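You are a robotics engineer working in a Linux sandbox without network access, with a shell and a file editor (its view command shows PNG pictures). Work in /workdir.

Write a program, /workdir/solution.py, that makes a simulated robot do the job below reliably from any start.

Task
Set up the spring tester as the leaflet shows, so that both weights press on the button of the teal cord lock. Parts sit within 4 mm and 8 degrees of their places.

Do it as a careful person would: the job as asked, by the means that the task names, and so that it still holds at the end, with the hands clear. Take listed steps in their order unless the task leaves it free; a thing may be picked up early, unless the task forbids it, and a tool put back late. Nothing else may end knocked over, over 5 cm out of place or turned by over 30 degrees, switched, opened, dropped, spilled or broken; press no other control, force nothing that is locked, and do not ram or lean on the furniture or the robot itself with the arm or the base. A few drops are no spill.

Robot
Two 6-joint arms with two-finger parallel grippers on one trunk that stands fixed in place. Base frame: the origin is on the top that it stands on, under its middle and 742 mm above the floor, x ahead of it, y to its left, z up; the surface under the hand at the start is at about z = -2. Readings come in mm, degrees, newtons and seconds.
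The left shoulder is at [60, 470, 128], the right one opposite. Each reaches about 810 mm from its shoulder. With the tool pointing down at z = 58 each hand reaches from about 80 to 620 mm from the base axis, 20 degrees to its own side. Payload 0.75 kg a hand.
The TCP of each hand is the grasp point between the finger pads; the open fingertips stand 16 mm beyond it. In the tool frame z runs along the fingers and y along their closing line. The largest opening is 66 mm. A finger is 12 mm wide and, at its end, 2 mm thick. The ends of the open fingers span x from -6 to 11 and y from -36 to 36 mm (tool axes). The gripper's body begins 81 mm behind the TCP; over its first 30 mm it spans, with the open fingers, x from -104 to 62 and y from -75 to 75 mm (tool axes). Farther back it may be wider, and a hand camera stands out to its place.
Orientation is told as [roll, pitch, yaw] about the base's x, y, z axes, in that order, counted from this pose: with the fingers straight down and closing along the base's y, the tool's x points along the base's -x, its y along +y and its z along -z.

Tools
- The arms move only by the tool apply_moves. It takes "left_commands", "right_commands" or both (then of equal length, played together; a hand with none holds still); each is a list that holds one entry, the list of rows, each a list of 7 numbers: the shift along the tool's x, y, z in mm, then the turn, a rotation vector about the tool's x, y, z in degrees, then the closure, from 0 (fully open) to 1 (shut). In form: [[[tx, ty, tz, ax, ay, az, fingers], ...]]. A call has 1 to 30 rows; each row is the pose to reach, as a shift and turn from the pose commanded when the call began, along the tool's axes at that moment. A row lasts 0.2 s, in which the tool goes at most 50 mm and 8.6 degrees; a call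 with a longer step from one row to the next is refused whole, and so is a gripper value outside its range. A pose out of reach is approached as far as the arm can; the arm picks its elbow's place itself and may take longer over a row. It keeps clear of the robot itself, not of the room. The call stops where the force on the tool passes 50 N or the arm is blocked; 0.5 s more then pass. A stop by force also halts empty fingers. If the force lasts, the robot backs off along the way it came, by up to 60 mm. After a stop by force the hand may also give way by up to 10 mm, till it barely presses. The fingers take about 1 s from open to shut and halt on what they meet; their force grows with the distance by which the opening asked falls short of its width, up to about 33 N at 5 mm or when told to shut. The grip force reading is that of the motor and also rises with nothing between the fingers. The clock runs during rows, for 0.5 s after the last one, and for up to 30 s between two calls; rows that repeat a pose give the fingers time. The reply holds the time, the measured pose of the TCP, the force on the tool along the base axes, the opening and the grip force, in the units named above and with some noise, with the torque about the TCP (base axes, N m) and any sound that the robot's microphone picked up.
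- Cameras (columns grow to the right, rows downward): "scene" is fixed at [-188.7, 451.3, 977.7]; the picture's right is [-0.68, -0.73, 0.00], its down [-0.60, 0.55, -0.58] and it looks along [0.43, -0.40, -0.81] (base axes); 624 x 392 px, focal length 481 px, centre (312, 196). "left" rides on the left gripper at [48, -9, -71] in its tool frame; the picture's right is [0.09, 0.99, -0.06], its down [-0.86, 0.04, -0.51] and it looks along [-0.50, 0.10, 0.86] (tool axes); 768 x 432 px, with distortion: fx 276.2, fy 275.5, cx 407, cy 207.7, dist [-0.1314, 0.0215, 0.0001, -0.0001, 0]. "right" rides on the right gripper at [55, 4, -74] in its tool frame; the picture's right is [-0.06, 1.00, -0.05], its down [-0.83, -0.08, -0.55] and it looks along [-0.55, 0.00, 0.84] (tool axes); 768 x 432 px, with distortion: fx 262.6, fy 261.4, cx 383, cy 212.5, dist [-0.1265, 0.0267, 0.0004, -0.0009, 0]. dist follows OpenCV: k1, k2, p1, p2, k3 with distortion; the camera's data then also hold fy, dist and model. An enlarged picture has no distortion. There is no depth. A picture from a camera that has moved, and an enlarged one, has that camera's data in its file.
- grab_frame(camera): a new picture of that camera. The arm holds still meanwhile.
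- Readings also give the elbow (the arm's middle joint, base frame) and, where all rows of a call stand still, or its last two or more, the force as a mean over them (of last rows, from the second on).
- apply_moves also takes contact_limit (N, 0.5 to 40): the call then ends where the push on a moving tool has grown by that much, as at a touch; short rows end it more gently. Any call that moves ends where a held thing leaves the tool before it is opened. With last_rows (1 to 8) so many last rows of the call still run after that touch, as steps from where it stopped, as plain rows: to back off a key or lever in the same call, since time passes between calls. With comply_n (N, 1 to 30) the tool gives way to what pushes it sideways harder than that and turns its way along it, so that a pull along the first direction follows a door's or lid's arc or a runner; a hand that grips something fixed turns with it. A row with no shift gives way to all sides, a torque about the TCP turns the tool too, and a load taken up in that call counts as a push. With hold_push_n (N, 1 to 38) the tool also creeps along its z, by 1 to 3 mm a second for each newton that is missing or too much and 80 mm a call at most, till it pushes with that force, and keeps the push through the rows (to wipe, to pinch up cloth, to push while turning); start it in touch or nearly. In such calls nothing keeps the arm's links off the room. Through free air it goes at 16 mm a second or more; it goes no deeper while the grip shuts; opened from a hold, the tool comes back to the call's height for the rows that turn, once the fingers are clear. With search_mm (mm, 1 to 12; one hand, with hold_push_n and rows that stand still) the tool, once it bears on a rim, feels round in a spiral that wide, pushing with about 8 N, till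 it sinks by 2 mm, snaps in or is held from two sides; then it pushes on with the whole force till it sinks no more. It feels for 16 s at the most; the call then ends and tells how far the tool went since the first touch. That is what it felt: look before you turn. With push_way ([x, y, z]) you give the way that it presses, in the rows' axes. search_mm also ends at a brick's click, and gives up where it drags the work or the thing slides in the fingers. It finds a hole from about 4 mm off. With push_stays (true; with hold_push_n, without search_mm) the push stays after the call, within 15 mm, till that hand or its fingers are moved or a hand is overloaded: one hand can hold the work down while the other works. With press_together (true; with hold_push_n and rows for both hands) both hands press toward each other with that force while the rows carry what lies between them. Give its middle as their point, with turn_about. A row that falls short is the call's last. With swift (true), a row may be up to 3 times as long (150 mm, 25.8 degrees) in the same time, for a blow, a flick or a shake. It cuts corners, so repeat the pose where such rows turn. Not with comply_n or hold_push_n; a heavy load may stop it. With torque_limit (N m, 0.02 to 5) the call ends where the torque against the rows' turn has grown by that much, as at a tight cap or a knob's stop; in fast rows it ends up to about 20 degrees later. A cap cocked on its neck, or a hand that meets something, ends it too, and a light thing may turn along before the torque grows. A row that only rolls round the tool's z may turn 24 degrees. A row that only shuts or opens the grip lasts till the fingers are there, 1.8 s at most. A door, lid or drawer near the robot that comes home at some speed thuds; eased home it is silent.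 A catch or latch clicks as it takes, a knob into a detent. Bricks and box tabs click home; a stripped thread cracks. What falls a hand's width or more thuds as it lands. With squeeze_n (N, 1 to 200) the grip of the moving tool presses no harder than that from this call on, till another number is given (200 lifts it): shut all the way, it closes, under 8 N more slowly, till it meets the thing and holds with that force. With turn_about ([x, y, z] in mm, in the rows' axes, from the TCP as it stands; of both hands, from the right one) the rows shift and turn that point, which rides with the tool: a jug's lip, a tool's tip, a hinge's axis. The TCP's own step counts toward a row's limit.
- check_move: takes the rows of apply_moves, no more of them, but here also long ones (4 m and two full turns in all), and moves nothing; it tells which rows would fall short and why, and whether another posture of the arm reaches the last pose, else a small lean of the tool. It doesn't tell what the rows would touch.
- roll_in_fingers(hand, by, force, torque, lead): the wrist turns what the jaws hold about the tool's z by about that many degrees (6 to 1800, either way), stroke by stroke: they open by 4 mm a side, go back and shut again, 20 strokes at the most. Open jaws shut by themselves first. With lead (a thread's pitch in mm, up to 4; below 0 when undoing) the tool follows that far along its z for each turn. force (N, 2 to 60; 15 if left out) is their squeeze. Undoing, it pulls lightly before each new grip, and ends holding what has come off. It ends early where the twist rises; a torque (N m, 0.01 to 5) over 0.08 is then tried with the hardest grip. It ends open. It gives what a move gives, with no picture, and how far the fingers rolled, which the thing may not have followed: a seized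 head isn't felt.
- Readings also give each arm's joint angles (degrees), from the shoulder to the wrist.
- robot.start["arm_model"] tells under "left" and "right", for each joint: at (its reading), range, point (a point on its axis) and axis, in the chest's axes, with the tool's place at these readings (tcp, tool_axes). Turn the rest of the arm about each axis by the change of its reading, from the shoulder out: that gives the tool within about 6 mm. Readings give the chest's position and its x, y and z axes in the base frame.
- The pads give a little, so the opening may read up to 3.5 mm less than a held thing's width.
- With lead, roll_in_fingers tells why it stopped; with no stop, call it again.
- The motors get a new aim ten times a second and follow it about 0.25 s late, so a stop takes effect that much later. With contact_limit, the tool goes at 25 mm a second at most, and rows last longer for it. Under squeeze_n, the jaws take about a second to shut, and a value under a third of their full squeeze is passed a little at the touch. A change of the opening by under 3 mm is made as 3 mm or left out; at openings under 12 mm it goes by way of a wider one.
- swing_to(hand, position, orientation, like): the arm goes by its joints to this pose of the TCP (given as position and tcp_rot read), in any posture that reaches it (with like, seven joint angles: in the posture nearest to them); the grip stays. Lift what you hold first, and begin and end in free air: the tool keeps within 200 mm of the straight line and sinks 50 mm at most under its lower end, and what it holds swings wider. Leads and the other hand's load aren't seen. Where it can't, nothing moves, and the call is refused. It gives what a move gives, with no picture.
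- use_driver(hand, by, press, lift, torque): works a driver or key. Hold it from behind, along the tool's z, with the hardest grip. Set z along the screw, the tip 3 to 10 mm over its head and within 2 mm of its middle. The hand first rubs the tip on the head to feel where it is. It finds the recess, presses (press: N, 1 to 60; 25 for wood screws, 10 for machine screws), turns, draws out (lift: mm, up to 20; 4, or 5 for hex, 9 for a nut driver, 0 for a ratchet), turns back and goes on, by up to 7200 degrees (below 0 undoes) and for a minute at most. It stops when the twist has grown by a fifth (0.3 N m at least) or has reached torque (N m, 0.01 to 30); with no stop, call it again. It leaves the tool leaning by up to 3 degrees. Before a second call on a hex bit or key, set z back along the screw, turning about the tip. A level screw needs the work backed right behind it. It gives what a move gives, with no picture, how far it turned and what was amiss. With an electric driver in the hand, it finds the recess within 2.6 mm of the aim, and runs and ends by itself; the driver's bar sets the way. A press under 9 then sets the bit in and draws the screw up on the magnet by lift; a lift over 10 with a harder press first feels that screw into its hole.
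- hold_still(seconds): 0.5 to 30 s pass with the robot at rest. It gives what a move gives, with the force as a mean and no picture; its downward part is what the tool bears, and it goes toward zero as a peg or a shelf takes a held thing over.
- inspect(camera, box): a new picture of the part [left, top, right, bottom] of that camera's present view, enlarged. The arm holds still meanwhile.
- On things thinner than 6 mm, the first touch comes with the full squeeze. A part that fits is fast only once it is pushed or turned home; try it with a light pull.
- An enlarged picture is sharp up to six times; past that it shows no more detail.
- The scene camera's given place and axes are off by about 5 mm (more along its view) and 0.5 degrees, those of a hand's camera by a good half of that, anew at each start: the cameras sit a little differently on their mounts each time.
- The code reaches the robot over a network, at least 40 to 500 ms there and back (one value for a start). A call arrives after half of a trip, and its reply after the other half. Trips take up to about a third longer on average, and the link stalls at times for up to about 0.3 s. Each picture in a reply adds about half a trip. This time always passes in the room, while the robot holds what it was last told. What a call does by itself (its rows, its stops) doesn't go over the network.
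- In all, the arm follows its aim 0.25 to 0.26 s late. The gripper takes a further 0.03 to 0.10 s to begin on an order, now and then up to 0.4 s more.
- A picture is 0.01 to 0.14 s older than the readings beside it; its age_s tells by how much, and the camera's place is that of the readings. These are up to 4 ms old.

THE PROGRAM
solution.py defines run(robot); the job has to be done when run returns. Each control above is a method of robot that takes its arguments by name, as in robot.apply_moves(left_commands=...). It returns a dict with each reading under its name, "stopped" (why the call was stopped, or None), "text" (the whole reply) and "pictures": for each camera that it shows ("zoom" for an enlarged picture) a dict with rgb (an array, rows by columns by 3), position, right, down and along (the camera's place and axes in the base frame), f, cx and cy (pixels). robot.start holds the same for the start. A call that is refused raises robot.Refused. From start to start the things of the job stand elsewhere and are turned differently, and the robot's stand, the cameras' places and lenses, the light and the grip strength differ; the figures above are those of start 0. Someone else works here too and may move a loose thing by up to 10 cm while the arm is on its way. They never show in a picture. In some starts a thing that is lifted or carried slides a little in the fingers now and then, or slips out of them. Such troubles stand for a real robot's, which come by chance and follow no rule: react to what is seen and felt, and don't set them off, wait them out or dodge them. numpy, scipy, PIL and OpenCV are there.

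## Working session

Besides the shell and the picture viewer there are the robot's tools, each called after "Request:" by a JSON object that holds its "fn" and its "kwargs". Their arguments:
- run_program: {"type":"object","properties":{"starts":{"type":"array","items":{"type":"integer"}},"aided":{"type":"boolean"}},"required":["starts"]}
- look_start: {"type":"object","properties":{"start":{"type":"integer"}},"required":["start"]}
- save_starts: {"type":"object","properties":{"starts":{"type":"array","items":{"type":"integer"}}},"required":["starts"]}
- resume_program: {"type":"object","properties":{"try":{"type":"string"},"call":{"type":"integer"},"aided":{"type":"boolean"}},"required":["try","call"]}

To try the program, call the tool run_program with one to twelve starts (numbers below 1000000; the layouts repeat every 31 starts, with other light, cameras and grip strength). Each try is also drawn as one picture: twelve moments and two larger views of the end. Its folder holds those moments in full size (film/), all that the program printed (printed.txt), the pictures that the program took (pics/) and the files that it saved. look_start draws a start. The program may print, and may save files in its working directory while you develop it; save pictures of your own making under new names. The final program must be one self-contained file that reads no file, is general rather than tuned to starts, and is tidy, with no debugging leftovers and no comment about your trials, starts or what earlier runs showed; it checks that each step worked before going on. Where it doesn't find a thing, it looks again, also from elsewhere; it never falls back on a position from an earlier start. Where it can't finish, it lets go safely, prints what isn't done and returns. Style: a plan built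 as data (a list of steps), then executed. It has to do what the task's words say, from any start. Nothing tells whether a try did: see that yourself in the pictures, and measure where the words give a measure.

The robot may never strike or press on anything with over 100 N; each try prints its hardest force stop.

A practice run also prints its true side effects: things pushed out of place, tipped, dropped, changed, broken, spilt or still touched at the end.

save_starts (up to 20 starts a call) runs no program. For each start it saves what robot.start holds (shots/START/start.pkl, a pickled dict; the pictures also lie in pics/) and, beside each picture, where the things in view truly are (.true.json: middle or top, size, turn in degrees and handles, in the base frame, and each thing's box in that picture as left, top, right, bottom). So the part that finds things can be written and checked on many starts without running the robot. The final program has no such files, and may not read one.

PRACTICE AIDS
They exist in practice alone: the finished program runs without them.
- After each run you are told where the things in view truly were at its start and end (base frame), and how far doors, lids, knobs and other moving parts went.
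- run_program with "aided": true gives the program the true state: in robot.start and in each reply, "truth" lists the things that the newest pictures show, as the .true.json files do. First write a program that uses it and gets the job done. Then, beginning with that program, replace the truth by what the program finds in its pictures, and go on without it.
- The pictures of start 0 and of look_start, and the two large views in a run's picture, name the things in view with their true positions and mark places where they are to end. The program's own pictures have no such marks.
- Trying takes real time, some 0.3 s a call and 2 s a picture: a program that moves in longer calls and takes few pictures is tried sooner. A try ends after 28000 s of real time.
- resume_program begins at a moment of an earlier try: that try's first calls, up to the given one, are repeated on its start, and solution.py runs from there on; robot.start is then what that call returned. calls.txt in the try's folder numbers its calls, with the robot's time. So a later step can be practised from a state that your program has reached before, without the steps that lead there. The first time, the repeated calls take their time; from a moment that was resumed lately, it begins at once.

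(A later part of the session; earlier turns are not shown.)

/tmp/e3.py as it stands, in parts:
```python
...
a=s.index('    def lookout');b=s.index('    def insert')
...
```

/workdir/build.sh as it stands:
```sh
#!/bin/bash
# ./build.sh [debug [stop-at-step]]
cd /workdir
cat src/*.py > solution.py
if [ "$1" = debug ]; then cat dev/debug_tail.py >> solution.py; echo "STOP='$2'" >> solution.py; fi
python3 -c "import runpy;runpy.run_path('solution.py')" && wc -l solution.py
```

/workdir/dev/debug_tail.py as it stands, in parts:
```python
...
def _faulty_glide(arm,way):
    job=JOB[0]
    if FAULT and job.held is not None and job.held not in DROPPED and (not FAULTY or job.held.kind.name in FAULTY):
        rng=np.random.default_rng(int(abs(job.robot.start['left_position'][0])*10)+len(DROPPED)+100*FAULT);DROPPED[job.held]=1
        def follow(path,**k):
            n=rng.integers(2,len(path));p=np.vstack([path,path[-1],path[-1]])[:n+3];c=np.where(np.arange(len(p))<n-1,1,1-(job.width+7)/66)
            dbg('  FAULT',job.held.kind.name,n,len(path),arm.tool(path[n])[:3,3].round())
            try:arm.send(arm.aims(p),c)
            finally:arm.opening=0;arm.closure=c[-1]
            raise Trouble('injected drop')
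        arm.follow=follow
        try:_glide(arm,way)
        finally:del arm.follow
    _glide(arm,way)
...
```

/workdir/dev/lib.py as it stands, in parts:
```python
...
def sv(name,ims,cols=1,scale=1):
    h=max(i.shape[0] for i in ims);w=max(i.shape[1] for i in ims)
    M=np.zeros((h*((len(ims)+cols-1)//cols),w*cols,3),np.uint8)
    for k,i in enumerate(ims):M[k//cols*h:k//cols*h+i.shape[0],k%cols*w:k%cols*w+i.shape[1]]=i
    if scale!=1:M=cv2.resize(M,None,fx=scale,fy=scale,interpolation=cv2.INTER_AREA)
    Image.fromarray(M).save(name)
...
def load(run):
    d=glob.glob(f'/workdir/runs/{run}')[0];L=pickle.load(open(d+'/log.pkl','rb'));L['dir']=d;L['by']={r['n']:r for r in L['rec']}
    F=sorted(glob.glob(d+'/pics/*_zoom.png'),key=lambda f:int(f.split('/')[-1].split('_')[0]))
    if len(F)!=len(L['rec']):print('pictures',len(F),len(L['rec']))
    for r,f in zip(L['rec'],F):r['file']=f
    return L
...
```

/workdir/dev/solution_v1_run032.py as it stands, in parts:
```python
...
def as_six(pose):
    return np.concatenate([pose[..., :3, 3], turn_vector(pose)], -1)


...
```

Request:
{"fn": "run_program", "kwargs": {"starts": [2036,2037,2038,2039,2040,2041,2042,2043,2044,2045,2060,2029]}}

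```text
start 2036: the program ran to its end; ended at 905 s after 516 calls; force stops 0; side effects: none; picture: runs/050_start2036/film.png
truly, at the start (base frame, mm): tester base middle [369.0, 209.0, 2.0], turned -100.0 degrees; brass nest middle [203.0, 122.0, 1.0], turned 169.0 degrees; cord lock middle [214.0, 60.0, -1.0], turned 76.0 degrees; tester post middle [329.0, 414.0, 35.0], turned 38.0 degrees; tester post middle [370.0, 443.0, 35.0], turned -156.0 degrees; guide bridge middle [143.0, -3.0, 0.0], turned 172.0 degrees; push rod middle [335.0, 68.0, 39.0], turned -57.0 degrees; ring weight middle [266.0, 156.0, 2.0], turned 43.0 degrees; ring weight middle [282.0, -20.0, 2.0], turned 66.0 degrees; teal lock button middle [212.0, 49.0, -1.0], slid to -0.0 (shut 0.0, open 4.0); leaflet middle [575.0, 91.0, 126.0], turned -99.0 degrees; large lock barrel middle [149.0, -240.0, 19.0], turned -78.0 degrees; tester rack middle [374.0, 395.0, 4.0], turned -54.0 degrees; barrel rack middle [141.0, -278.0, 2.0], turned -103.0 degrees
truly, at the end (base frame, mm): tester base middle [369.0, 209.0, 2.0], turned -100.0 degrees; brass nest middle [369.0, 209.0, 13.0], turned -156.0 degrees; cord lock middle [369.0, 209.0, 21.0], turned 80.0 degrees; tester post middle [376.0, 250.0, 31.0], turned 22.0 degrees; tester post middle [362.0, 167.0, 31.0], turned -153.0 degrees; guide bridge middle [369.0, 209.0, 58.0], turned 80.0 degrees; push rod middle [368.0, 209.0, 80.0], turned -36.0 degrees; ring weight middle [368.0, 210.0, 102.0], turned 49.0 degrees; ring weight middle [367.0, 210.0, 84.0], turned 89.0 degrees; leaflet middle [454.0, -506.0, 126.0], turned -117.0 degrees; tester rack middle [375.0, 395.0, 4.0], turned -55.0 degrees; teal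 lock button middle [369.0, 209.0, 31.0], slid to 1.3 (shut 0.0, open 4.0); large lock barrel middle [149.0, -240.0, 19.0], turned -78.0 degrees; barrel rack middle [141.0, -278.0, 2.0], turned -103.0 degrees; button rack middle [159.0, -624.0, 2.0], turned -102.0 degrees
truly, parts that move: teal lock button slides from 0 (shut) to 4 (open) mm: -0 at the start, -0 to 1.3 on the way, 1.3 at the end
first weight onto the rod: the left arm stopped: stopped in row 9 (left hand): the held thing left the tool; the commanded pose is now the measured one
The spring tester is set up.

start 2037: the program ran to its end; ended at 1061 s after 530 calls; force stops 0; side effects: none; picture: runs/050_start2037/film.png
truly, at the start (base frame, mm): tester base middle [199.0, -43.0, 8.0], turned 0.0 degrees; brass nest middle [263.0, -231.0, 7.0], turned -77.0 degrees; tester post middle [281.0, 139.0, 41.0], turned 11.0 degrees; tester post middle [330.0, 147.0, 41.0], turned -19.0 degrees; guide bridge middle [293.0, -82.0, 6.0], turned 89.0 degrees; push rod middle [265.0, 293.0, 44.0], turned -9.0 degrees; ring weight middle [345.0, -220.0, 8.0], turned 21.0 degrees; ring weight middle [240.0, -166.0, 8.0], turned -167.0 degrees; tester rack middle [312.0, 101.0, 10.0], turned -81.0 degrees; leaflet middle [516.0, -76.0, 131.0], turned -86.0 degrees; large lock barrel middle [209.0, -455.0, 24.0], turned -75.0 degrees; large lock barrel middle [202.0, -492.0, 24.0], turned -135.0 degrees; barrel rack middle [202.0, -492.0, 8.0], turned -100.0 degrees
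truly, at the end (base frame, mm): tester base middle [199.0, -42.0, 8.0], turned 1.0 degrees; brass nest middle [199.0, -42.0, 19.0], turned -76.0 degrees; cord lock middle [199.0, -42.0, 26.0], turned -105.0 degrees; tester post middle [241.0, -42.0, 37.0], turned 3.0 degrees; tester post middle [157.0, -43.0, 37.0], turned -42.0 degrees; guide bridge middle [199.0, -43.0, 64.0], turned 1.0 degrees; push rod middle [200.0, -44.0, 85.0], turned -50.0 degrees; ring weight middle [200.0, -44.0, 90.0], turned 51.0 degrees; ring weight middle [201.0, -45.0, 108.0], turned -152.0 degrees; large lock barrel middle [209.0, -455.0, 24.0], turned -75.0 degrees; large lock barrel middle [202.0, -492.0, 24.0], turned -135.0 degrees; large lock barrel middle [196.0, -530.0, 24.0], turned -90.0 degrees; barrel rack middle [202.0, -492.0, 8.0], turned -100.0 degrees; leaflet middle [562.0, -628.0, 131.0], turned -96.0 degrees
truly, parts that move: teal lock button slides from 0 (shut) to 4 (open) mm: -0 at the start, -0 to 1.3 on the way, 1.3 at the end
The spring tester is set up.

start 2038: the program ran to its end; ended at 1346 s after 618 calls; force stops 0; side effects: none; picture: runs/050_start2038/film.png
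truly, at the start (base frame, mm): tester base middle [327.0, 0.0, 2.0], turned 160.0 degrees; brass nest middle [228.0, -193.0, 1.0], turned 76.0 degrees; cord lock middle [255.0, 106.0, -2.0], turned -77.0 degrees; tester post middle [236.0, 262.0, 35.0], turned 125.0 degrees; tester post middle [284.0, 276.0, 35.0], turned -7.0 degrees; guide bridge middle [164.0, 0.0, 0.0], turned -160.0 degrees; push rod middle [82.0, 82.0, 39.0], turned 108.0 degrees; ring weight middle [230.0, 72.0, 2.0], turned 97.0 degrees; ring weight middle [432.0, -247.0, 2.0], turned 112.0 degrees; tester rack middle [272.0, 229.0, 4.0], turned -73.0 degrees; leaflet middle [538.0, 188.0, 126.0], turned -74.0 degrees; teal lock button middle [252.0, 117.0, -2.0], slid to -0.0 (shut 0.0, open 4.0); large lock barrel middle [309.0, -366.0, 19.0], turned -18.0 degrees; large lock barrel middle [337.0, -392.0, 19.0], turned -78.0 degrees; barrel rack middle [337.0, -392.0, 2.0], turned -43.0 degrees; large lock barrel middle [365.0, -418.0, 19.0], turned -33.0 degrees
truly, at the end (base frame, mm): tester base middle [327.0, 0.0, 2.0], turned 160.0 degrees; brass nest middle [327.0, 1.0, 13.0], turned 74.0 degrees; cord lock middle [327.0, 1.0, 21.0], turned -121.0 degrees; tester post middle [287.0, 15.0, 31.0], turned 119.0 degrees; tester post middle [366.0, -14.0, 31.0], turned -13.0 degrees; guide bridge middle [327.0, 0.0, 58.0], turned -20.0 degrees; push rod middle [326.0, -1.0, 80.0], turned -128.0 degrees; ring weight middle [326.0, -1.0, 84.0], turned 106.0 degrees; ring weight middle [326.0, -1.0, 102.0], turned 135.0 degrees; large lock barrel middle [337.0, -392.0, 19.0], turned -78.0 degrees; large lock barrel middle [365.0, -418.0, 19.0], turned -33.0 degrees; large lock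 barrel middle [309.0, -366.0, 19.0], turned -18.0 degrees; barrel rack middle [337.0, -392.0, 2.0], turned -43.0 degrees; tester rack middle [271.0, 229.0, 4.0], turned -73.0 degrees; leaflet middle [538.0, 188.0, 126.0], turned -74.0 degrees; leaflet middle [629.0, -551.0, 126.0], turned -52.0 degrees
truly, parts that move: teal lock button slides from 0 (shut) to 4 (open) mm: -0 at the start, -0 to 1.2 on the way, 1.2 at the end
push rod through the bridge: the left arm has no clear way
push rod through the bridge: the left arm has no clear way
push rod through the bridge: the left arm has no clear way
push rod through the bridge: the left arm has no clear way
push rod through the bridge: the left arm has no clear way
push rod through the bridge: the left arm has no clear way
push rod through the bridge: the left arm has no clear way
The spring tester is set up.

start 2039: the program ran to its end; ended at 1260 s after 572 calls; force stops 0; side effects: none; picture: runs/050_start2039/film.png
truly, at the start (base frame, mm): tester base middle [208.0, 85.0, 8.0], turned -17.0 degrees; brass nest middle [132.0, -58.0, 7.0], turned 60.0 degrees; cord lock middle [359.0, 190.0, 4.0], turned -79.0 degrees; tester post middle [186.0, 271.0, 41.0], turned 80.0 degrees; tester post middle [234.0, 285.0, 41.0], turned -50.0 degrees; guide bridge middle [337.0, -192.0, 6.0], turned 88.0 degrees; push rod middle [328.0, -3.0, 45.0], turned 89.0 degrees; ring weight middle [335.0, -66.0, 8.0], turned -11.0 degrees; ring weight middle [210.0, -40.0, 8.0], turned -68.0 degrees; tester rack middle [222.0, 238.0, 10.0], turned -73.0 degrees; teal lock button middle [357.0, 202.0, 4.0], slid to -0.0 (shut 0.0, open 4.0); leaflet middle [568.0, 135.0, 132.0], turned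 -92.0 degrees
truly, at the end (base frame, mm): tester base middle [208.0, 85.0, 8.0], turned -17.0 degrees; brass nest middle [208.0, 85.0, 19.0], turned 73.0 degrees; cord lock middle [208.0, 85.0, 27.0], turned 87.0 degrees; tester post middle [248.0, 72.0, 37.0], turned 57.0 degrees; tester post middle [168.0, 97.0, 37.0], turned -74.0 degrees; guide bridge middle [208.0, 85.0, 64.0], turned 163.0 degrees; push rod middle [208.0, 86.0, 86.0], turned 71.0 degrees; ring weight middle [208.0, 86.0, 108.0], turned 19.0 degrees; ring weight middle [208.0, 86.0, 90.0], turned -76.0 degrees; large lock barrel middle [304.0, -455.0, 25.0], turned -65.0 degrees; large lock barrel middle [271.0, -436.0, 25.0], turned -5.0 degrees; large lock barrel middle [337.0, -474.0, 25.0], turned -20.0 degrees; barrel rack middle [304.0, -455.0, 8.0], turned -30.0 degrees; tester rack middle [222.0, 239.0, 10.0], turned -74.0 degrees; leaflet middle [635.0, -579.0, 132.0], turned -82.0 degrees
truly, parts that move: teal lock button slides from 0 (shut) to 4 (open) mm: -0 at the start, -0 to 1.9 on the way, 1.2 at the end
first post into the base: the left arm stopped: stopped in row 1 (left hand): the held thing left the tool; the commanded pose is now the measured one
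bridge onto the posts: the left arm stopped: stopped in row 6 (left hand): the held thing left the tool; the commanded pose is now the measured one
The spring tester is set up.

start 2040: the program ran to its end; ended at 1118 s after 588 calls; force stops 0; side effects: none; picture: runs/050_start2040/film.png
truly, at the start (base frame, mm): tester base middle [204.0, -1.0, 7.0], turned -35.0 degrees; brass nest middle [66.0, -151.0, 6.0], turned -121.0 degrees; cord lock middle [359.0, -44.0, 3.0], turned -43.0 degrees; tester post middle [177.0, 286.0, 40.0], turned 0.0 degrees; tester post middle [224.0, 303.0, 40.0], turned 117.0 degrees; guide bridge middle [323.0, -226.0, 5.0], turned -119.0 degrees; push rod middle [177.0, 139.0, 43.0], turned -26.0 degrees; ring weight middle [44.0, -201.0, 7.0], turned 98.0 degrees; ring weight middle [296.0, 127.0, 7.0], turned -98.0 degrees; teal lock button middle [351.0, -37.0, 3.0], slid to -0.0 (shut 0.0, open 4.0); tester rack middle [215.0, 255.0, 9.0], turned -70.0 degrees; leaflet middle [543.0, 114.0, 130.0], turned -96.0 degrees; large lock barrel middle [286.0, -365.0, 23.0], turned -59.0 degrees; large lock barrel middle [290.0, -403.0, 23.0], turned -119.0 degrees; barrel rack middle [290.0, -403.0, 7.0], turned -84.0 degrees
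truly, at the end (base frame, mm): tester base middle [204.0, -1.0, 7.0], turned -35.0 degrees; brass nest middle [204.0, -1.0, 18.0], turned -146.0 degrees; cord lock middle [204.0, -1.0, 25.0], turned -19.0 degrees; tester post middle [238.0, -25.0, 36.0], turned -14.0 degrees; tester post middle [169.0, 23.0, 36.0], turned 78.0 degrees; guide bridge middle [204.0, 0.0, 63.0], turned -35.0 degrees; push rod middle [204.0, 0.0, 84.0], turned -29.0 degrees; ring weight middle [204.0, 0.0, 89.0], turned 80.0 degrees; ring weight middle [205.0, 1.0, 107.0], turned -118.0 degrees; large lock barrel middle [294.0, -441.0, 23.0], turned -74.0 degrees; large lock barrel middle [290.0, -403.0, 23.0], turned -119.0 degrees; large lock barrel middle [286.0, -365.0, 23.0], turned -59.0 degrees; barrel rack middle [290.0, -403.0, 7.0], turned -84.0 degrees; leaflet middle [550.0, -551.0, 130.0], turned -59.0 degrees; tester rack middle [215.0, 255.0, 9.0], turned -70.0 degrees; leaflet middle [543.0, 114.0, 130.0], turned -96.0 degrees
truly, parts that move: teal lock button slides from 0 (shut) to 4 (open) mm: -0 at the start, -0 to 1.2 on the way, 1.2 at the end
first weight onto the rod: the left arm stopped: stopped in row 9 (left hand): the held thing left the tool; the commanded pose is now the measured one
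first weight onto the rod: the left arm stopped: stopped in row 5 (left hand): the held thing left the tool; the commanded pose is now the measured one
The spring tester is set up.

start 2041: the program ran to its end; ended at 1122 s after 586 calls; force stops 0; side effects: none; picture: runs/050_start2041/film.png
truly, at the start (base frame, mm): tester base middle [359.0, 100.0, 3.0], turned -43.0 degrees; brass nest middle [339.0, -103.0, 2.0], turned -135.0 degrees; cord lock middle [259.0, 418.0, -1.0], turned -26.0 degrees; tester post middle [390.0, 311.0, 36.0], turned 116.0 degrees; tester post middle [439.0, 304.0, 36.0], turned -162.0 degrees; guide bridge middle [199.0, 3.0, 1.0], turned -128.0 degrees; push rod middle [128.0, 221.0, 40.0], turned 177.0 degrees; ring weight middle [120.0, -178.0, 3.0], turned 68.0 degrees; ring weight middle [401.0, -116.0, 3.0], turned -56.0 degrees; leaflet middle [461.0, -512.0, 127.0], turned -110.0 degrees; large lock barrel middle [188.0, -316.0, 20.0], turned -39.0 degrees; teal lock button middle [248.0, 423.0, -1.0], slid to -0.0 (shut 0.0, open 4.0); large lock barrel middle [163.0, -287.0, 20.0], turned -84.0 degrees; tester rack middle [408.0, 266.0, 5.0], turned -98.0 degrees; barrel rack middle [163.0, -287.0, 3.0], turned -49.0 degrees; large lock barrel middle [138.0, -259.0, 20.0], turned -24.0 degrees
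truly, at the end (base frame, mm): tester base middle [359.0, 100.0, 3.0], turned -43.0 degrees; brass nest middle [359.0, 100.0, 14.0], turned -136.0 degrees; cord lock middle [359.0, 100.0, 22.0], turned -44.0 degrees; tester post middle [390.0, 71.0, 32.0], turned 99.0 degrees; tester post middle [328.0, 128.0, 32.0], turned 159.0 degrees; guide bridge middle [359.0, 99.0, 59.0], turned -43.0 degrees; push rod middle [359.0, 99.0, 80.0], turned -162.0 degrees; ring weight middle [358.0, 99.0, 103.0], turned 9.0 degrees; ring weight middle [358.0, 99.0, 85.0], turned -8.0 degrees; leaflet middle [461.0, -512.0, 127.0], turned -110.0 degrees; large lock barrel middle [188.0, -316.0, 20.0], turned -39.0 degrees; tester rack middle [408.0, 266.0, 5.0], turned -98.0 degrees; large lock barrel middle [163.0, -287.0, 20.0], turned -84.0 degrees; barrel rack middle [163.0, -287.0, 3.0], turned -49.0 degrees; large lock barrel middle [138.0, -259.0, 20.0], turned -24.0 degrees; teal lock button middle [359.0, 100.0, 32.0], slid to 1.3 (shut 0.0, open 4.0)
truly, parts that move: teal lock button slides from 0 (shut) to 4 (open) mm: -0 at the start, -0 to 1.3 on the way, 1.3 at the end
The spring tester is set up.

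start 2042: the program ran to its end; ended at 1076 s after 605 calls; force stops 0; side effects: none; picture: runs/050_start2042/film.png
truly, at the start (base frame, mm): tester base middle [328.0, 33.0, 6.0], turned -39.0 degrees; brass nest middle [283.0, 192.0, 5.0], turned -54.0 degrees; cord lock middle [331.0, 144.0, 2.0], turned 169.0 degrees; tester post middle [170.0, 351.0, 39.0], turned -57.0 degrees; tester post middle [219.0, 343.0, 39.0], turned -90.0 degrees; guide bridge middle [230.0, -206.0, 4.0], turned 68.0 degrees; push rod middle [386.0, 203.0, 42.0], turned 74.0 degrees; ring weight middle [25.0, -102.0, 6.0], turned -69.0 degrees; ring weight middle [357.0, -108.0, 6.0], turned 106.0 degrees; teal lock button middle [343.0, 142.0, 2.0], slid to -0.0 (shut 0.0, open 4.0); leaflet middle [569.0, 95.0, 129.0], turned -96.0 degrees; tester rack middle [188.0, 306.0, 8.0], turned -98.0 degrees; large lock barrel middle [184.0, -315.0, 22.0], turned -42.0 degrees; large lock barrel middle [199.0, -350.0, 22.0], turned -102.0 degrees; barrel rack middle [199.0, -350.0, 6.0], turned -67.0 degrees; large lock barrel middle [213.0, -385.0, 22.0], turned -57.0 degrees
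truly, at the end (base frame, mm): tester base middle [328.0, 33.0, 6.0], turned -39.0 degrees; brass nest middle [328.0, 33.0, 17.0], turned -63.0 degrees; cord lock middle [328.0, 33.0, 24.0], turned -24.0 degrees; tester post middle [361.0, 7.0, 35.0], turned -26.0 degrees; tester post middle [295.0, 60.0, 35.0], turned -27.0 degrees; guide bridge middle [329.0, 33.0, 62.0], turned 141.0 degrees; push rod middle [329.0, 33.0, 83.0], turned 50.0 degrees; ring weight middle [329.0, 33.0, 106.0], turned -139.0 degrees; ring weight middle [329.0, 34.0, 88.0], turned 51.0 degrees; leaflet middle [434.0, -558.0, 129.0], turned -85.0 degrees; large lock barrel middle [213.0, -385.0, 22.0], turned -57.0 degrees; large lock barrel middle [199.0, -350.0, 22.0], turned -102.0 degrees; barrel rack middle [199.0, -350.0, 6.0], turned -67.0 degrees; large lock barrel middle [184.0, -315.0, 22.0], turned -42.0 degrees; tester rack middle [188.0, 306.0, 8.0], turned -98.0 degrees
truly, parts that move: teal lock button slides from 0 (shut) to 4 (open) mm: -0 at the start, -0 to 1.2 on the way, 1.2 at the end
first post into the base: the left arm stopped: stopped in row 10 (left hand): the held thing left the tool; the commanded pose is now the measured one
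first weight onto the rod: the right arm stopped: stopped in row 9 (right hand): the held thing left the tool; the commanded pose is now the measured one
The spring tester is set up.

start 2043: the program ran to its end; ended at 891 s after 480 calls; force stops 0; side effects: none; picture: runs/050_start2043/film.png
truly, at the start (base frame, mm): tester base middle [310.0, 67.0, 2.0], turned -102.0 degrees; brass nest middle [235.0, -28.0, 1.0], turned -9.0 degrees; cord lock middle [190.0, -30.0, -2.0], turned -106.0 degrees; tester post middle [236.0, 310.0, 35.0], turned -47.0 degrees; tester post middle [269.0, 273.0, 35.0], turned -37.0 degrees; guide bridge middle [304.0, -242.0, 0.0], turned 75.0 degrees; push rod middle [134.0, 97.0, 38.0], turned 92.0 degrees; ring weight middle [225.0, -175.0, 2.0], turned -44.0 degrees; ring weight middle [296.0, -56.0, 2.0], turned -55.0 degrees; teal lock button middle [193.0, -19.0, -2.0], slid to -0.0 (shut 0.0, open 4.0); tester rack middle [221.0, 264.0, 4.0], turned -139.0 degrees; leaflet middle [570.0, -28.0, 125.0], turned -81.0 degrees
truly, at the end (base frame, mm): tester base middle [310.0, 67.0, 2.0], turned -102.0 degrees; brass nest middle [309.0, 68.0, 13.0], turned -2.0 degrees; cord lock middle [309.0, 68.0, 20.0], turned 34.0 degrees; tester post middle [301.0, 26.0, 31.0], turned -70.0 degrees; tester post middle [319.0, 108.0, 31.0], turned -46.0 degrees; guide bridge middle [310.0, 67.0, 58.0], turned 78.0 degrees; push rod middle [311.0, 66.0, 79.0], turned 113.0 degrees; ring weight middle [312.0, 66.0, 102.0], turned 139.0 degrees; ring weight middle [312.0, 66.0, 84.0], turned -84.0 degrees; large lock barrel middle [235.0, -475.0, 18.0], turned -83.0 degrees; large lock barrel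 middle [260.0, -503.0, 18.0], turned -38.0 degrees; large lock barrel middle [209.0, -447.0, 18.0], turned -23.0 degrees; barrel rack middle [235.0, -475.0, 2.0], turned -48.0 degrees; tester rack middle [221.0, 265.0, 4.0], turned -139.0 degrees; leaflet middle [513.0, -644.0, 125.0], turned -108.0 degrees
truly, parts that move: teal lock button slides from 0 (shut) to 4 (open) mm: -0 at the start, -0 to 2 on the way, 1.2 at the end
The spring tester is set up.

start 2044: the program ran to its end; ended at 1045 s after 509 calls; force stops 0; side effects: none; picture: runs/050_start2044/film.png
truly, at the start (base frame, mm): tester base middle [209.0, 52.0, 2.0], turned -96.0 degrees; brass nest middle [282.0, -138.0, 1.0], turned 82.0 degrees; cord lock middle [387.0, 103.0, -2.0], turned -35.0 degrees; tester post middle [302.0, 239.0, 35.0], turned 133.0 degrees; guide bridge middle [166.0, -168.0, 0.0], turned 106.0 degrees; push rod middle [169.0, 315.0, 38.0], turned 38.0 degrees; ring weight middle [367.0, -109.0, 2.0], turned -95.0 degrees; ring weight middle [404.0, -162.0, 2.0], turned 133.0 degrees; leaflet middle [535.0, 86.0, 125.0], turned -80.0 degrees; teal lock button middle [378.0, 109.0, -2.0], slid to -0.0 (shut 0.0, open 4.0); tester rack middle [275.0, 198.0, 4.0], turned -92.0 degrees; large lock barrel middle [280.0, -395.0, 18.0], turned -74.0 degrees
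truly, at the end (base frame, mm): tester base middle [209.0, 52.0, 2.0], turned -96.0 degrees; brass nest middle [209.0, 52.0, 13.0], turned 105.0 degrees; cord lock middle [209.0, 52.0, 20.0], turned 69.0 degrees; tester post middle [204.0, 10.0, 31.0], turned -48.0 degrees; tester post middle [213.0, 94.0, 31.0], turned 100.0 degrees; guide bridge middle [209.0, 52.0, 58.0], turned 84.0 degrees; push rod middle [209.0, 51.0, 79.0], turned 47.0 degrees; ring weight middle [209.0, 50.0, 102.0], turned -78.0 degrees; ring weight middle [209.0, 51.0, 84.0], turned 172.0 degrees; large lock barrel middle [280.0, -395.0, 18.0], turned -74.0 degrees; large lock barrel middle [274.0, -433.0, 18.0], turned -134.0 degrees; large lock barrel middle [268.0, -470.0, 18.0], turned -89.0 degrees; barrel rack middle [274.0, -433.0, 2.0], turned -99.0 degrees; leaflet middle [603.0, -546.0, 125.0], turned -77.0 degrees; tester rack middle [275.0, 199.0, 4.0], turned -91.0 degrees
truly, parts that move: teal lock button slides from 0 (shut) to 4 (open) mm: -0 at the start, -0 to 1.2 on the way, 1.2 at the end
The spring tester is set up.

start 2045: the program ran to its end; ended at 920 s after 510 calls; force stops 0; side effects: none; picture: runs/050_start2045/film.png
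truly, at the start (base frame, mm): tester base middle [197.0, 9.0, 0.0], turned -138.0 degrees; brass nest middle [216.0, -206.0, -1.0], turned 16.0 degrees; cord lock middle [335.0, 314.0, -4.0], turned -110.0 degrees; tester post middle [329.0, 213.0, 33.0], turned -134.0 degrees; tester post middle [378.0, 208.0, 33.0], turned 168.0 degrees; guide bridge middle [182.0, -295.0, -2.0], turned -105.0 degrees; push rod middle [228.0, 349.0, 36.0], turned 88.0 degrees; ring weight middle [367.0, -130.0, 0.0], turned -98.0 degrees; ring weight middle [347.0, -220.0, 0.0], turned 127.0 degrees; tester rack middle [349.0, 168.0, 2.0], turned -96.0 degrees; leaflet middle [547.0, 23.0, 123.0], turned -86.0 degrees; teal lock button middle [339.0, 325.0, -4.0], slid to -0.0 (shut 0.0, open 4.0); large lock barrel middle [331.0, -402.0, 16.0], turned -35.0 degrees
truly, at the end (base frame, mm): tester base middle [197.0, 9.0, 0.0], turned -138.0 degrees; brass nest middle [197.0, 9.0, 11.0], turned 39.0 degrees; cord lock middle [197.0, 9.0, 18.0], turned 73.0 degrees; tester post middle [166.0, -19.0, 29.0], turned -178.0 degrees; tester post middle [228.0, 37.0, 29.0], turned 141.0 degrees; guide bridge middle [197.0, 10.0, 56.0], turned -138.0 degrees; push rod middle [198.0, 10.0, 77.0], turned 72.0 degrees; ring weight middle [198.0, 10.0, 82.0], turned -74.0 degrees; ring weight middle [198.0, 11.0, 100.0], turned 147.0 degrees; large lock barrel middle [331.0, -402.0, 16.0], turned -35.0 degrees; large lock barrel middle [350.0, -435.0, 16.0], turned -95.0 degrees; large lock barrel middle [369.0, -468.0, 16.0], turned -50.0 degrees; barrel rack middle [350.0, -435.0, 0.0], turned -60.0 degrees; tester rack middle [349.0, 169.0, 2.0], turned -95.0 degrees; leaflet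 middle [597.0, -621.0, 123.0], turned -84.0 degrees
truly, parts that move: teal lock button slides from 0 (shut) to 4 (open) mm: -0 at the start, -0 to 1.3 on the way, 1.3 at the end
The spring tester is set up.

start 2060: the program ran to its end; ended at 948 s after 481 calls; force stops 0; side effects: none; picture: runs/050_start2060/film.png
truly, at the start (base frame, mm): tester base middle [142.0, 212.0, -1.0], turned 163.0 degrees; brass nest middle [58.0, 273.0, -2.0], turned 68.0 degrees; cord lock middle [154.0, 67.0, -5.0], turned 168.0 degrees; tester post middle [288.0, 412.0, 32.0], turned 129.0 degrees; tester post middle [337.0, 408.0, 32.0], turned 7.0 degrees; guide bridge middle [223.0, -118.0, -3.0], turned 154.0 degrees; push rod middle [281.0, 131.0, 36.0], turned 142.0 degrees; ring weight middle [312.0, 258.0, -1.0], turned 161.0 degrees; ring weight middle [281.0, 4.0, -1.0], turned 163.0 degrees; leaflet middle [375.0, -515.0, 123.0], turned -73.0 degrees; tester rack middle [309.0, 368.0, 1.0], turned -94.0 degrees; leaflet middle [538.0, 110.0, 123.0], turned -95.0 degrees
truly, at the end (base frame, mm): tester base middle [142.0, 212.0, -1.0], turned 163.0 degrees; brass nest middle [142.0, 212.0, 10.0], turned 85.0 degrees; cord lock middle [142.0, 212.0, 18.0], turned -2.0 degrees; tester post middle [102.0, 224.0, 28.0], turned -32.0 degrees; tester post middle [183.0, 200.0, 28.0], turned -35.0 degrees; guide bridge middle [143.0, 212.0, 55.0], turned -17.0 degrees; push rod middle [144.0, 212.0, 76.0], turned 29.0 degrees; ring weight middle [144.0, 211.0, 81.0], turned 146.0 degrees; ring weight middle [144.0, 211.0, 99.0], turned 162.0 degrees; leaflet middle [375.0, -515.0, 123.0], turned -73.0 degrees; tester rack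 middle [309.0, 368.0, 1.0], turned -94.0 degrees; large lock barrel middle [136.0, -278.0, 16.0], turned -92.0 degrees; barrel rack middle [119.0, -312.0, -1.0], turned -117.0 degrees; teal lock button middle [142.0, 212.0, 28.0], slid to 1.3 (shut 0.0, open 4.0)
truly, parts that move: teal lock button slides from 0 (shut) to 4 (open) mm: -0 at the start, -0 to 1.3 on the way, 1.3 at the end
The spring tester is set up.

start 2029: the program ran to its end; ended at 967 s after 549 calls; force stops 0; side effects: none; picture: runs/050_start2029/film.png
truly, at the start (base frame, mm): tester base middle [142.0, 212.0, -1.0], turned 163.0 degrees; brass nest middle [58.0, 273.0, -2.0], turned 68.0 degrees; cord lock middle [154.0, 67.0, -5.0], turned 168.0 degrees; tester post middle [288.0, 412.0, 32.0], turned 129.0 degrees; tester post middle [337.0, 408.0, 32.0], turned 7.0 degrees; guide bridge middle [223.0, -118.0, -3.0], turned 154.0 degrees; push rod middle [281.0, 131.0, 36.0], turned 142.0 degrees; ring weight middle [312.0, 258.0, -1.0], turned 161.0 degrees; ring weight middle [281.0, 4.0, -1.0], turned 163.0 degrees; leaflet middle [375.0, -515.0, 123.0], turned -73.0 degrees; barrel rack middle [119.0, -312.0, -1.0], turned -117.0 degrees; tester rack middle [309.0, 368.0, 1.0], turned -94.0 degrees
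truly, at the end (base frame, mm): tester base middle [142.0, 212.0, -1.0], turned 163.0 degrees; brass nest middle [142.0, 212.0, 10.0], turned 85.0 degrees; cord lock middle [142.0, 212.0, 18.0], turned -2.0 degrees; tester post middle [102.0, 224.0, 28.0], turned -35.0 degrees; tester post middle [182.0, 200.0, 28.0], turned -40.0 degrees; guide bridge middle [143.0, 212.0, 55.0], turned -17.0 degrees; push rod middle [143.0, 212.0, 77.0], turned 36.0 degrees; ring weight middle [144.0, 211.0, 81.0], turned 148.0 degrees; ring weight middle [144.0, 212.0, 99.0], turned 178.0 degrees; leaflet middle [370.0, -522.0, 123.0], turned -72.0 degrees; tester rack middle [309.0, 368.0, 1.0], turned -94.0 degrees; teal lock button middle [142.0, 212.0, 28.0], slid to 1.2 (shut 0.0, open 4.0)
truly, parts that move: teal lock button slides from 0 (shut) to 4 (open) mm: -0 at the start, -0 to 1.2 on the way, 1.2 at the end
The spring tester is set up.
```

```bash
cd /workdir; cat > dev/tleaf.py <<'E'
exec(open('/workdir/dev/lib.py').read())
for run in('049_start2029','048_start2029'):
  L=load(run);last=None
  print([as_six(p).round() for p in L['survey']['leaflets']])
  for r in L['rec']:
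    for x in r['truth'] or ():
        if x['name']=='leaflet' and x['centre'][1]<-300:
            c=tuple(x['centre'])
            if c!=last:print('prev',prevn if last else None,'now',r['n'],c,x['yaw'],x.get('size'))
            last=c;prevn=r['n']
E
python3 dev/tleaf.py; grep -n "right" runs/049_start2029/debug.txt | grep "go \|sync" | sed 's/  */ /g' | tail -22 | cut -c1-130; grep -c . runs/050_start2038/calls.txt
```

```text
[array([441., 117., -12.,   0.,   0.,  -4.]), array([ 285., -549.,  -12.,    0.,    0.,   18.])]
prev None now 54 (375.0, -515.0, 123.0) -73.0 [420.0, 193.0, 265.0]
prev 179 now 182 (370.0, -520.0, 123.0) -72.0 [420.0, 193.0, 265.0]
[array([441., 117., -11.,   0.,   0.,  -4.]), array([ 285., -552.,  -11.,    0.,    0.,   16.])]
prev None now 54 (375.0, -515.0, 123.0) -73.0 [420.0, 193.0, 265.0]
prev 171 now 174 (369.0, -519.0, 123.0) -72.0 [420.0, 193.0, 265.0]
8: go 8 right [201. -27. 273.] [ 73. -63. 50. -2. 94. 13.] off [-0.6 -1.5 1.5]
11: go 13 right [179. 45. 180.] [ 80. -47. 43. -8. 88. 50.] off [ 0.6 1.3 -1.8]
13: go 17 right [125. 90. 138.] [ 77. -51. 62. 23. 59. -52.] off [-0.6 0.4 1.4]
15: go 22 right [101. 82. 137.] [ 82. -38. 35. 9. 89. -68.] off [-0.2 1.2 -0.8]
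17: go 26 right [156. 96. 134.] [ 85. -52. 64. -16. 52. 31.] off [-0.9 -0. -1. ]
19: go 30 right [140. 111. 142.] [ 81. -51. 60. 6. 51. -12.] off [-0.2 1.3 0.1]
21: go 34 right [190. 124. 142.] [ 70. -39. 40. 23. 71. -54.] off [-0.3 -1.2 1.1]
23: go 39 right [170. 111. 146.] [ 83. -49. 56. -14. 56. -152.] off [-0.2 0.9 -0.4]
25: go 45 right [119. 114. 146.] [ 78. -47. 52. 22. 63. 131.] off [ 0.5 -0.1 0.1]
27: go 51 right [ 320. -423. 330.] [ 10. -94. 75. -0. 109. 10.] off [ 0.2 -0.9 1.1]
49: go 89 right [ 255. -144. 273.] [ 57. -68. 56. 4. 111. 28.] off [-2. -0.5 0.3]
68: go 110 right [320. -93. 258.] [ 58. -64. 55. -5. 91. 27.] off [-0.7 0.9 -0.2]
82: go 127 right [253. 46. 253.] [ 65. -58. 50. 12. 71. 154.] off [0.8 0.4 0.4]
88: go 135 right [ 249. -357. 273.] [ 26. -110. 99. 5. 93. 146.] off [-0.6 -0.4 -0.3]
93: go 142 right [ 384. -147. 258.] [ 48. -63. 52. -8. 94. 47.] off [ 0.8 0.3 -0.2]
98: go 149 right [ 320. -423. 330.] [ 10. -94. 75. -0. 109. 10.] off [-0.3 0.6 0.8]
118: go 173 right [ 180. -244. 273.] [ 59. -92. 85. 5. 106. 30.] off [-0.7 0.5 -0.1]
119: go 176 right [ 352. -227. 258.] [ 38. -81. 76. 3. 86. -22.] off [ 0.6 -0.2 -0.6]
121: go 180 right [ 322. -343. 273.] [ 32. -88. 81. -9. 102. -60.] off [-0.3 0.8 -0.5]
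122: go 184 right [387. -4. 253.] [ 60. -53. 42. -15. 75. -150.] off [ 0.2 -1.2 -0.7]
126: go 188 right [ 320. -423. 330.] [ 10. -94. 75. -1. 109. 10.] off [-0.5 0.3 0.2]
378: go 537 right [ 320. -423. 330.] [ 10. -94. 75. -1. 109. 10.] off [-0.3 0.3 0. ]
618
```

View /workdir/runs/050_start2038/film.png

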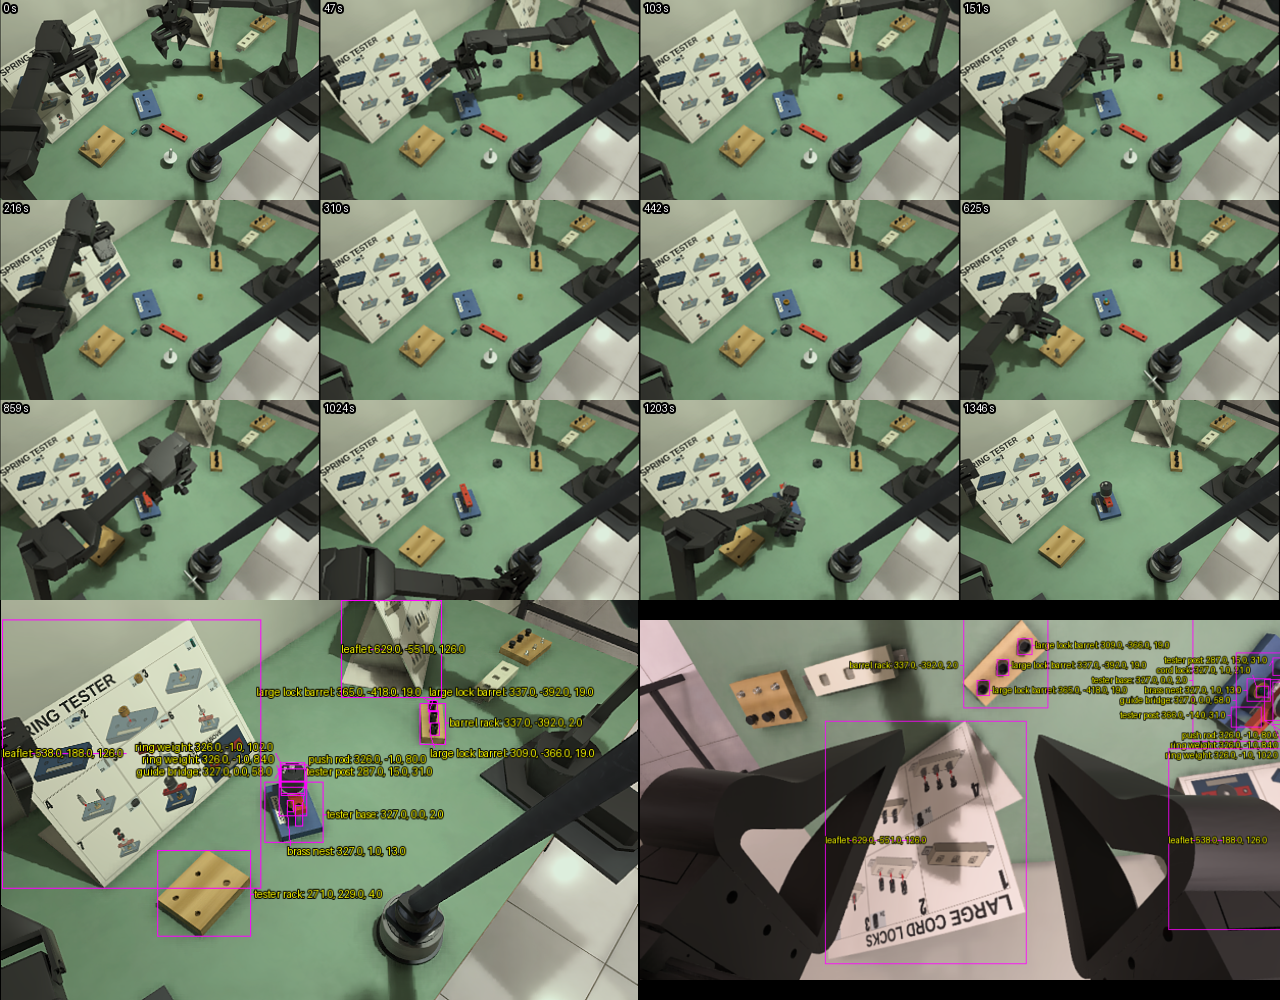

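```bash
cd /workdir; ls runs/050_start2038/film; ls runs/050_start2038/pics | head -5; awk '$2>430 && $2<640' runs/050_start2038/calls.txt | awk '{printf "%s:%s:%s ", $1,$2,substr($4,1,4)}'; echo; cat > dev/tenv.py <<'E'
exec(open('/workdir/dev/lib.py').read())
import collections
LF=collections.defaultdict(dict)
for f in glob.glob('/workdir/shots/*/pics/*.true.json'):
    n=int(f.split('/')[-3])%31;T=json.load(open(f));T=T if isinstance(T,list) else T.get('things',T)
    for x in T:
        if x['name']=='leaflet':LF[n][x['centre'][1]<-300]=(*x['centre'][:2],x['yaw']+90)
for n in sorted(LF):print(n,[np.round(LF[n].get(k,(0,0,0))).tolist() for k in(False,True)])
pickle.dump(dict(LF),open('/workdir/dev/leaflets.pkl','wb'))
E
python3 dev/tenv.py
```

```text
00_0s.png
01_47s.png
02_103s.png
03_151s.png
04_216s.png
05_310s.png
06_442s.png
07_625s.png
08_859s.png
09_1024s.png
10_1203s.png
11_1346s.png
000_left.json
000_left.png
000_right.json
000_right.png
000_scene.json
203:441.6:appl 204:442.9:appl 205:448.7:appl 206:450.0:hold 207:451.2:hold 208:451.4:insp 209:452.1:insp 210:478.9:appl 211:480.1:hold 212:480.3:insp 213:481.1:insp 214:503.4:appl 215:505.6:appl 216:508.2:appl 217:509.6:appl 218:512.0:appl 219:513.2:hold 220:514.4:hold 221:514.6:insp 222:522.4:appl 223:526.3:appl 224:527.5:hold 225:527.8:insp 226:530.4:appl 227:531.8:appl 228:533.1:appl 229:534.4:appl 230:535.8:appl 231:537.1:appl 232:538.6:appl 233:540.3:appl 234:542.2:appl 235:544.7:appl 236:552.3:appl 237:553.5:hold 238:554.0:insp 239:556.8:appl 240:558.1:appl 241:560.6:appl 242:561.9:appl 243:564.6:appl 244:565.9:appl 245:568.5:appl 246:569.7:hold 247:569.9:insp 248:575.5:appl 249:576.7:hold 250:577.9:hold 251:578.1:insp 252:578.8:insp 253:580.8:appl 254:582.5:appl 255:583.8:hold 256:584.0:insp 257:584.5:insp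 258:586.5:appl 259:587.9:appl 260:589.3:appl 261:590.7:appl 262:592.1:appl 263:593.5:appl 264:595.6:appl 265:598.2:appl 266:599.7:appl 267:600.9:hold 268:601.1:insp 269:601.6:insp 270:605.7:appl 271:610.1:appl 272:611.3:hold 273:611.5:insp 274:612.0:insp 275:615.7:appl 276:618.5:appl 277:620.6:appl 278:621.9:appl 279:624.9:appl 280:626.1:hold 281:626.3:insp 282:632.1:appl 283:633.1:swin 284:634.3:hold 285:634.5:insp 286:635.2:insp 287:637.0:appl 288:639.0:appl 
0 [[0, 0, 0], [484.0, -556.0, -7.0]]
1 [[607.0, 73.0, -4.0], [519.0, -529.0, -6.0]]
2 [[607.0, 55.0, -1.0], [0, 0, 0]]
3 [[547.0, 4.0, -12.0], [408.0, -554.0, -28.0]]
4 [[587.0, -131.0, 0.0], [0, 0, 0]]
5 [[509.0, 201.0, 12.0], [0, 0, 0]]
6 [[555.0, 71.0, 7.0], [0, 0, 0]]
7 [[497.0, 111.0, -8.0], [0, 0, 0]]
8 [[477.0, 259.0, 19.0], [614.0, -492.0, -8.0]]
9 [[568.0, 66.0, 0.0], [0, 0, 0]]
10 [[589.0, 133.0, -3.0], [0, 0, 0]]
11 [[560.0, -102.0, -8.0], [0, 0, 0]]
12 [[539.0, 19.0, 7.0], [0, 0, 0]]
13 [[502.0, 91.0, 12.0], [0, 0, 0]]
14 [[538.0, 110.0, -5.0], [375.0, -515.0, 17.0]]
15 [[609.0, 54.0, -1.0], [0, 0, 0]]
16 [[496.0, 13.0, 7.0], [0, 0, 0]]
17 [[558.0, -166.0, -7.0], [0, 0, 0]]
18 [[579.0, 119.0, -12.0], [478.0, -592.0, 9.0]]
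19 [[586.0, -62.0, 8.0], [0, 0, 0]]
20 [[606.0, -32.0, -1.0], [0, 0, 0]]
21 [[575.0, 91.0, -9.0], [455.0, -506.0, -27.0]]
22 [[516.0, -76.0, 4.0], [0, 0, 0]]
23 [[538.0, 188.0, 16.0], [0, 0, 0]]
24 [[568.0, 135.0, -2.0], [0, 0, 0]]
25 [[543.0, 114.0, -6.0], [0, 0, 0]]
26 [[581.0, 119.0, -8.0], [461.0, -512.0, -20.0]]
27 [[569.0, 95.0, -6.0], [0, 0, 0]]
28 [[570.0, -28.0, 9.0], [0, 0, 0]]
29 [[535.0, 86.0, 10.0], [0, 0, 0]]
30 [[547.0, 23.0, 4.0], [597.0, -621.0, 6.0]]
```

```bash
cd /workdir; ls runs/050_start2038/pics | grep zoom.png | wc -l; cat runs/050_start2038/pics/001_zoom.json | head -c 700; echo; cat > dev/t2038.py <<'E'
exec(open('/workdir/dev/lib.py').read())
d='/workdir/runs/050_start2038'
calls=[l.split() for l in open(d+'/calls.txt') if 'inspect' in l]
F=sorted(glob.glob(d+'/pics/*_zoom.png'),key=lambda f:int(f.split('/')[-1].split('_')[0]))
ims=[]
for c,f in zip(calls,F):
    if int(sys.argv[1])<=int(c[0])<=int(sys.argv[2]):
        J=json.load(open(f[:-3]+'json'));print(c[0],c[1],np.round(J['position']),np.round(J['along'],2),np.round(J['down'],2))
        im=np.array(Image.open(f).convert('RGB'));cv2.putText(im,c[0],(5,40),0,1.4,(255,255,0),3);ims.append(im)
sv('v/a.png',ims,5,.36)
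E
python3 dev/t2038.py 196 290
```

```text
199

201 412.9 [291. -44. 121.] [ 0.48  0.55 -0.68] [0.36 0.58 0.73]
202 413.3 [291. -44. 121.] [ 0.48  0.55 -0.68] [0.36 0.58 0.73]
208 451.4 [240. 170. 100.] [ 0.25 -0.67 -0.69] [ 0.1  -0.69  0.71]
209 452.1 [240. 170. 100.] [ 0.25 -0.67 -0.69] [ 0.1  -0.69  0.71]
212 480.3 [226. 192.  59.] [ 0.22 -0.96 -0.2 ] [ 0.03 -0.19  0.98]
213 481.1 [226. 192.  59.] [ 0.22 -0.96 -0.2 ] [ 0.03 -0.19  0.98]
221 514.6 [226. 191.  60.] [ 0.23 -0.95 -0.2 ] [ 0.04 -0.19  0.98]
225 527.8 [132. 151. 139.] [ 0.26 -0.14 -0.95] [-0.96  0.01 -0.27]
238 554.0 [179. 208. 122.] [-0.08 -0.64 -0.77] [-0.25 -0.73  0.63]
247 569.9 [179. 208. 121.] [-0.07 -0.64 -0.77] [-0.24 -0.74  0.63]
251 578.1 [313.  52. 132.] [ 0.25 -0.6  -0.76] [ 0.08 -0.77  0.63]
252 578.8 [313.  52. 132.] [ 0.25 -0.6  -0.76] [ 0.08 -0.77  0.63]
256 584.0 [314.  53. 124.] [ 0.24 -0.6  -0.76] [ 0.09 -0.77  0.64]
257 584.5 [314.  53. 124.] [ 0.24 -0.6  -0.76] [ 0.09 -0.77  0.64]
268 601.1 [315.  52. 144.] [ 0.26 -0.6  -0.75] [ 0.08 -0.76  0.64]
269 601.6 [315.  52. 144.] [ 0.26 -0.6  -0.75] [ 0.08 -0.76  0.64]
273 611.5 [258. 321. 173.] [ 0.43 -0.48 -0.76] [ 0.36 -0.68  0.64]
274 612.0 [258. 321. 173.] [ 0.43 -0.48 -0.76] [ 0.36 -0.68  0.64]
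281 626.3 [256. 323. 173.] [ 0.43 -0.49 -0.76] [ 0.36 -0.68  0.64]
285 634.5 [338.  32. 154.] [ 0.4  -0.53 -0.74] [ 0.28 -0.7   0.66]
286 635.2 [338.  32. 154.] [ 0.4  -0.53 -0.74] [ 0.28 -0.7   0.66]
290 640.6 [341.  32. 136.] [ 0.4  -0.53 -0.75] [ 0.27 -0.71  0.65]cat: runs/050_start2038/pics/001_zoom.json: No such file or directory
```

View /workdir/v/a.png

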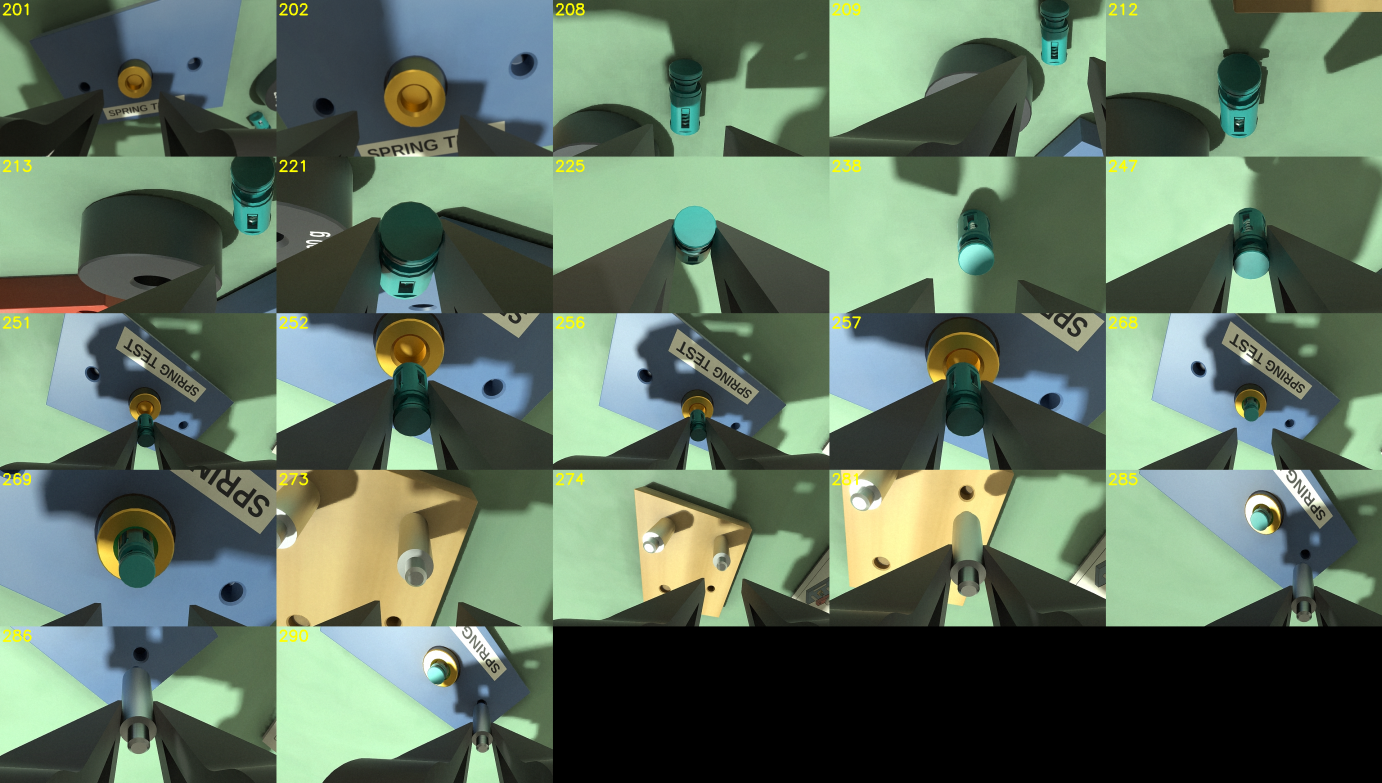

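```bash
cd /workdir; ./build.sh debug "first weight"
```

```text
1581 solution.py
```

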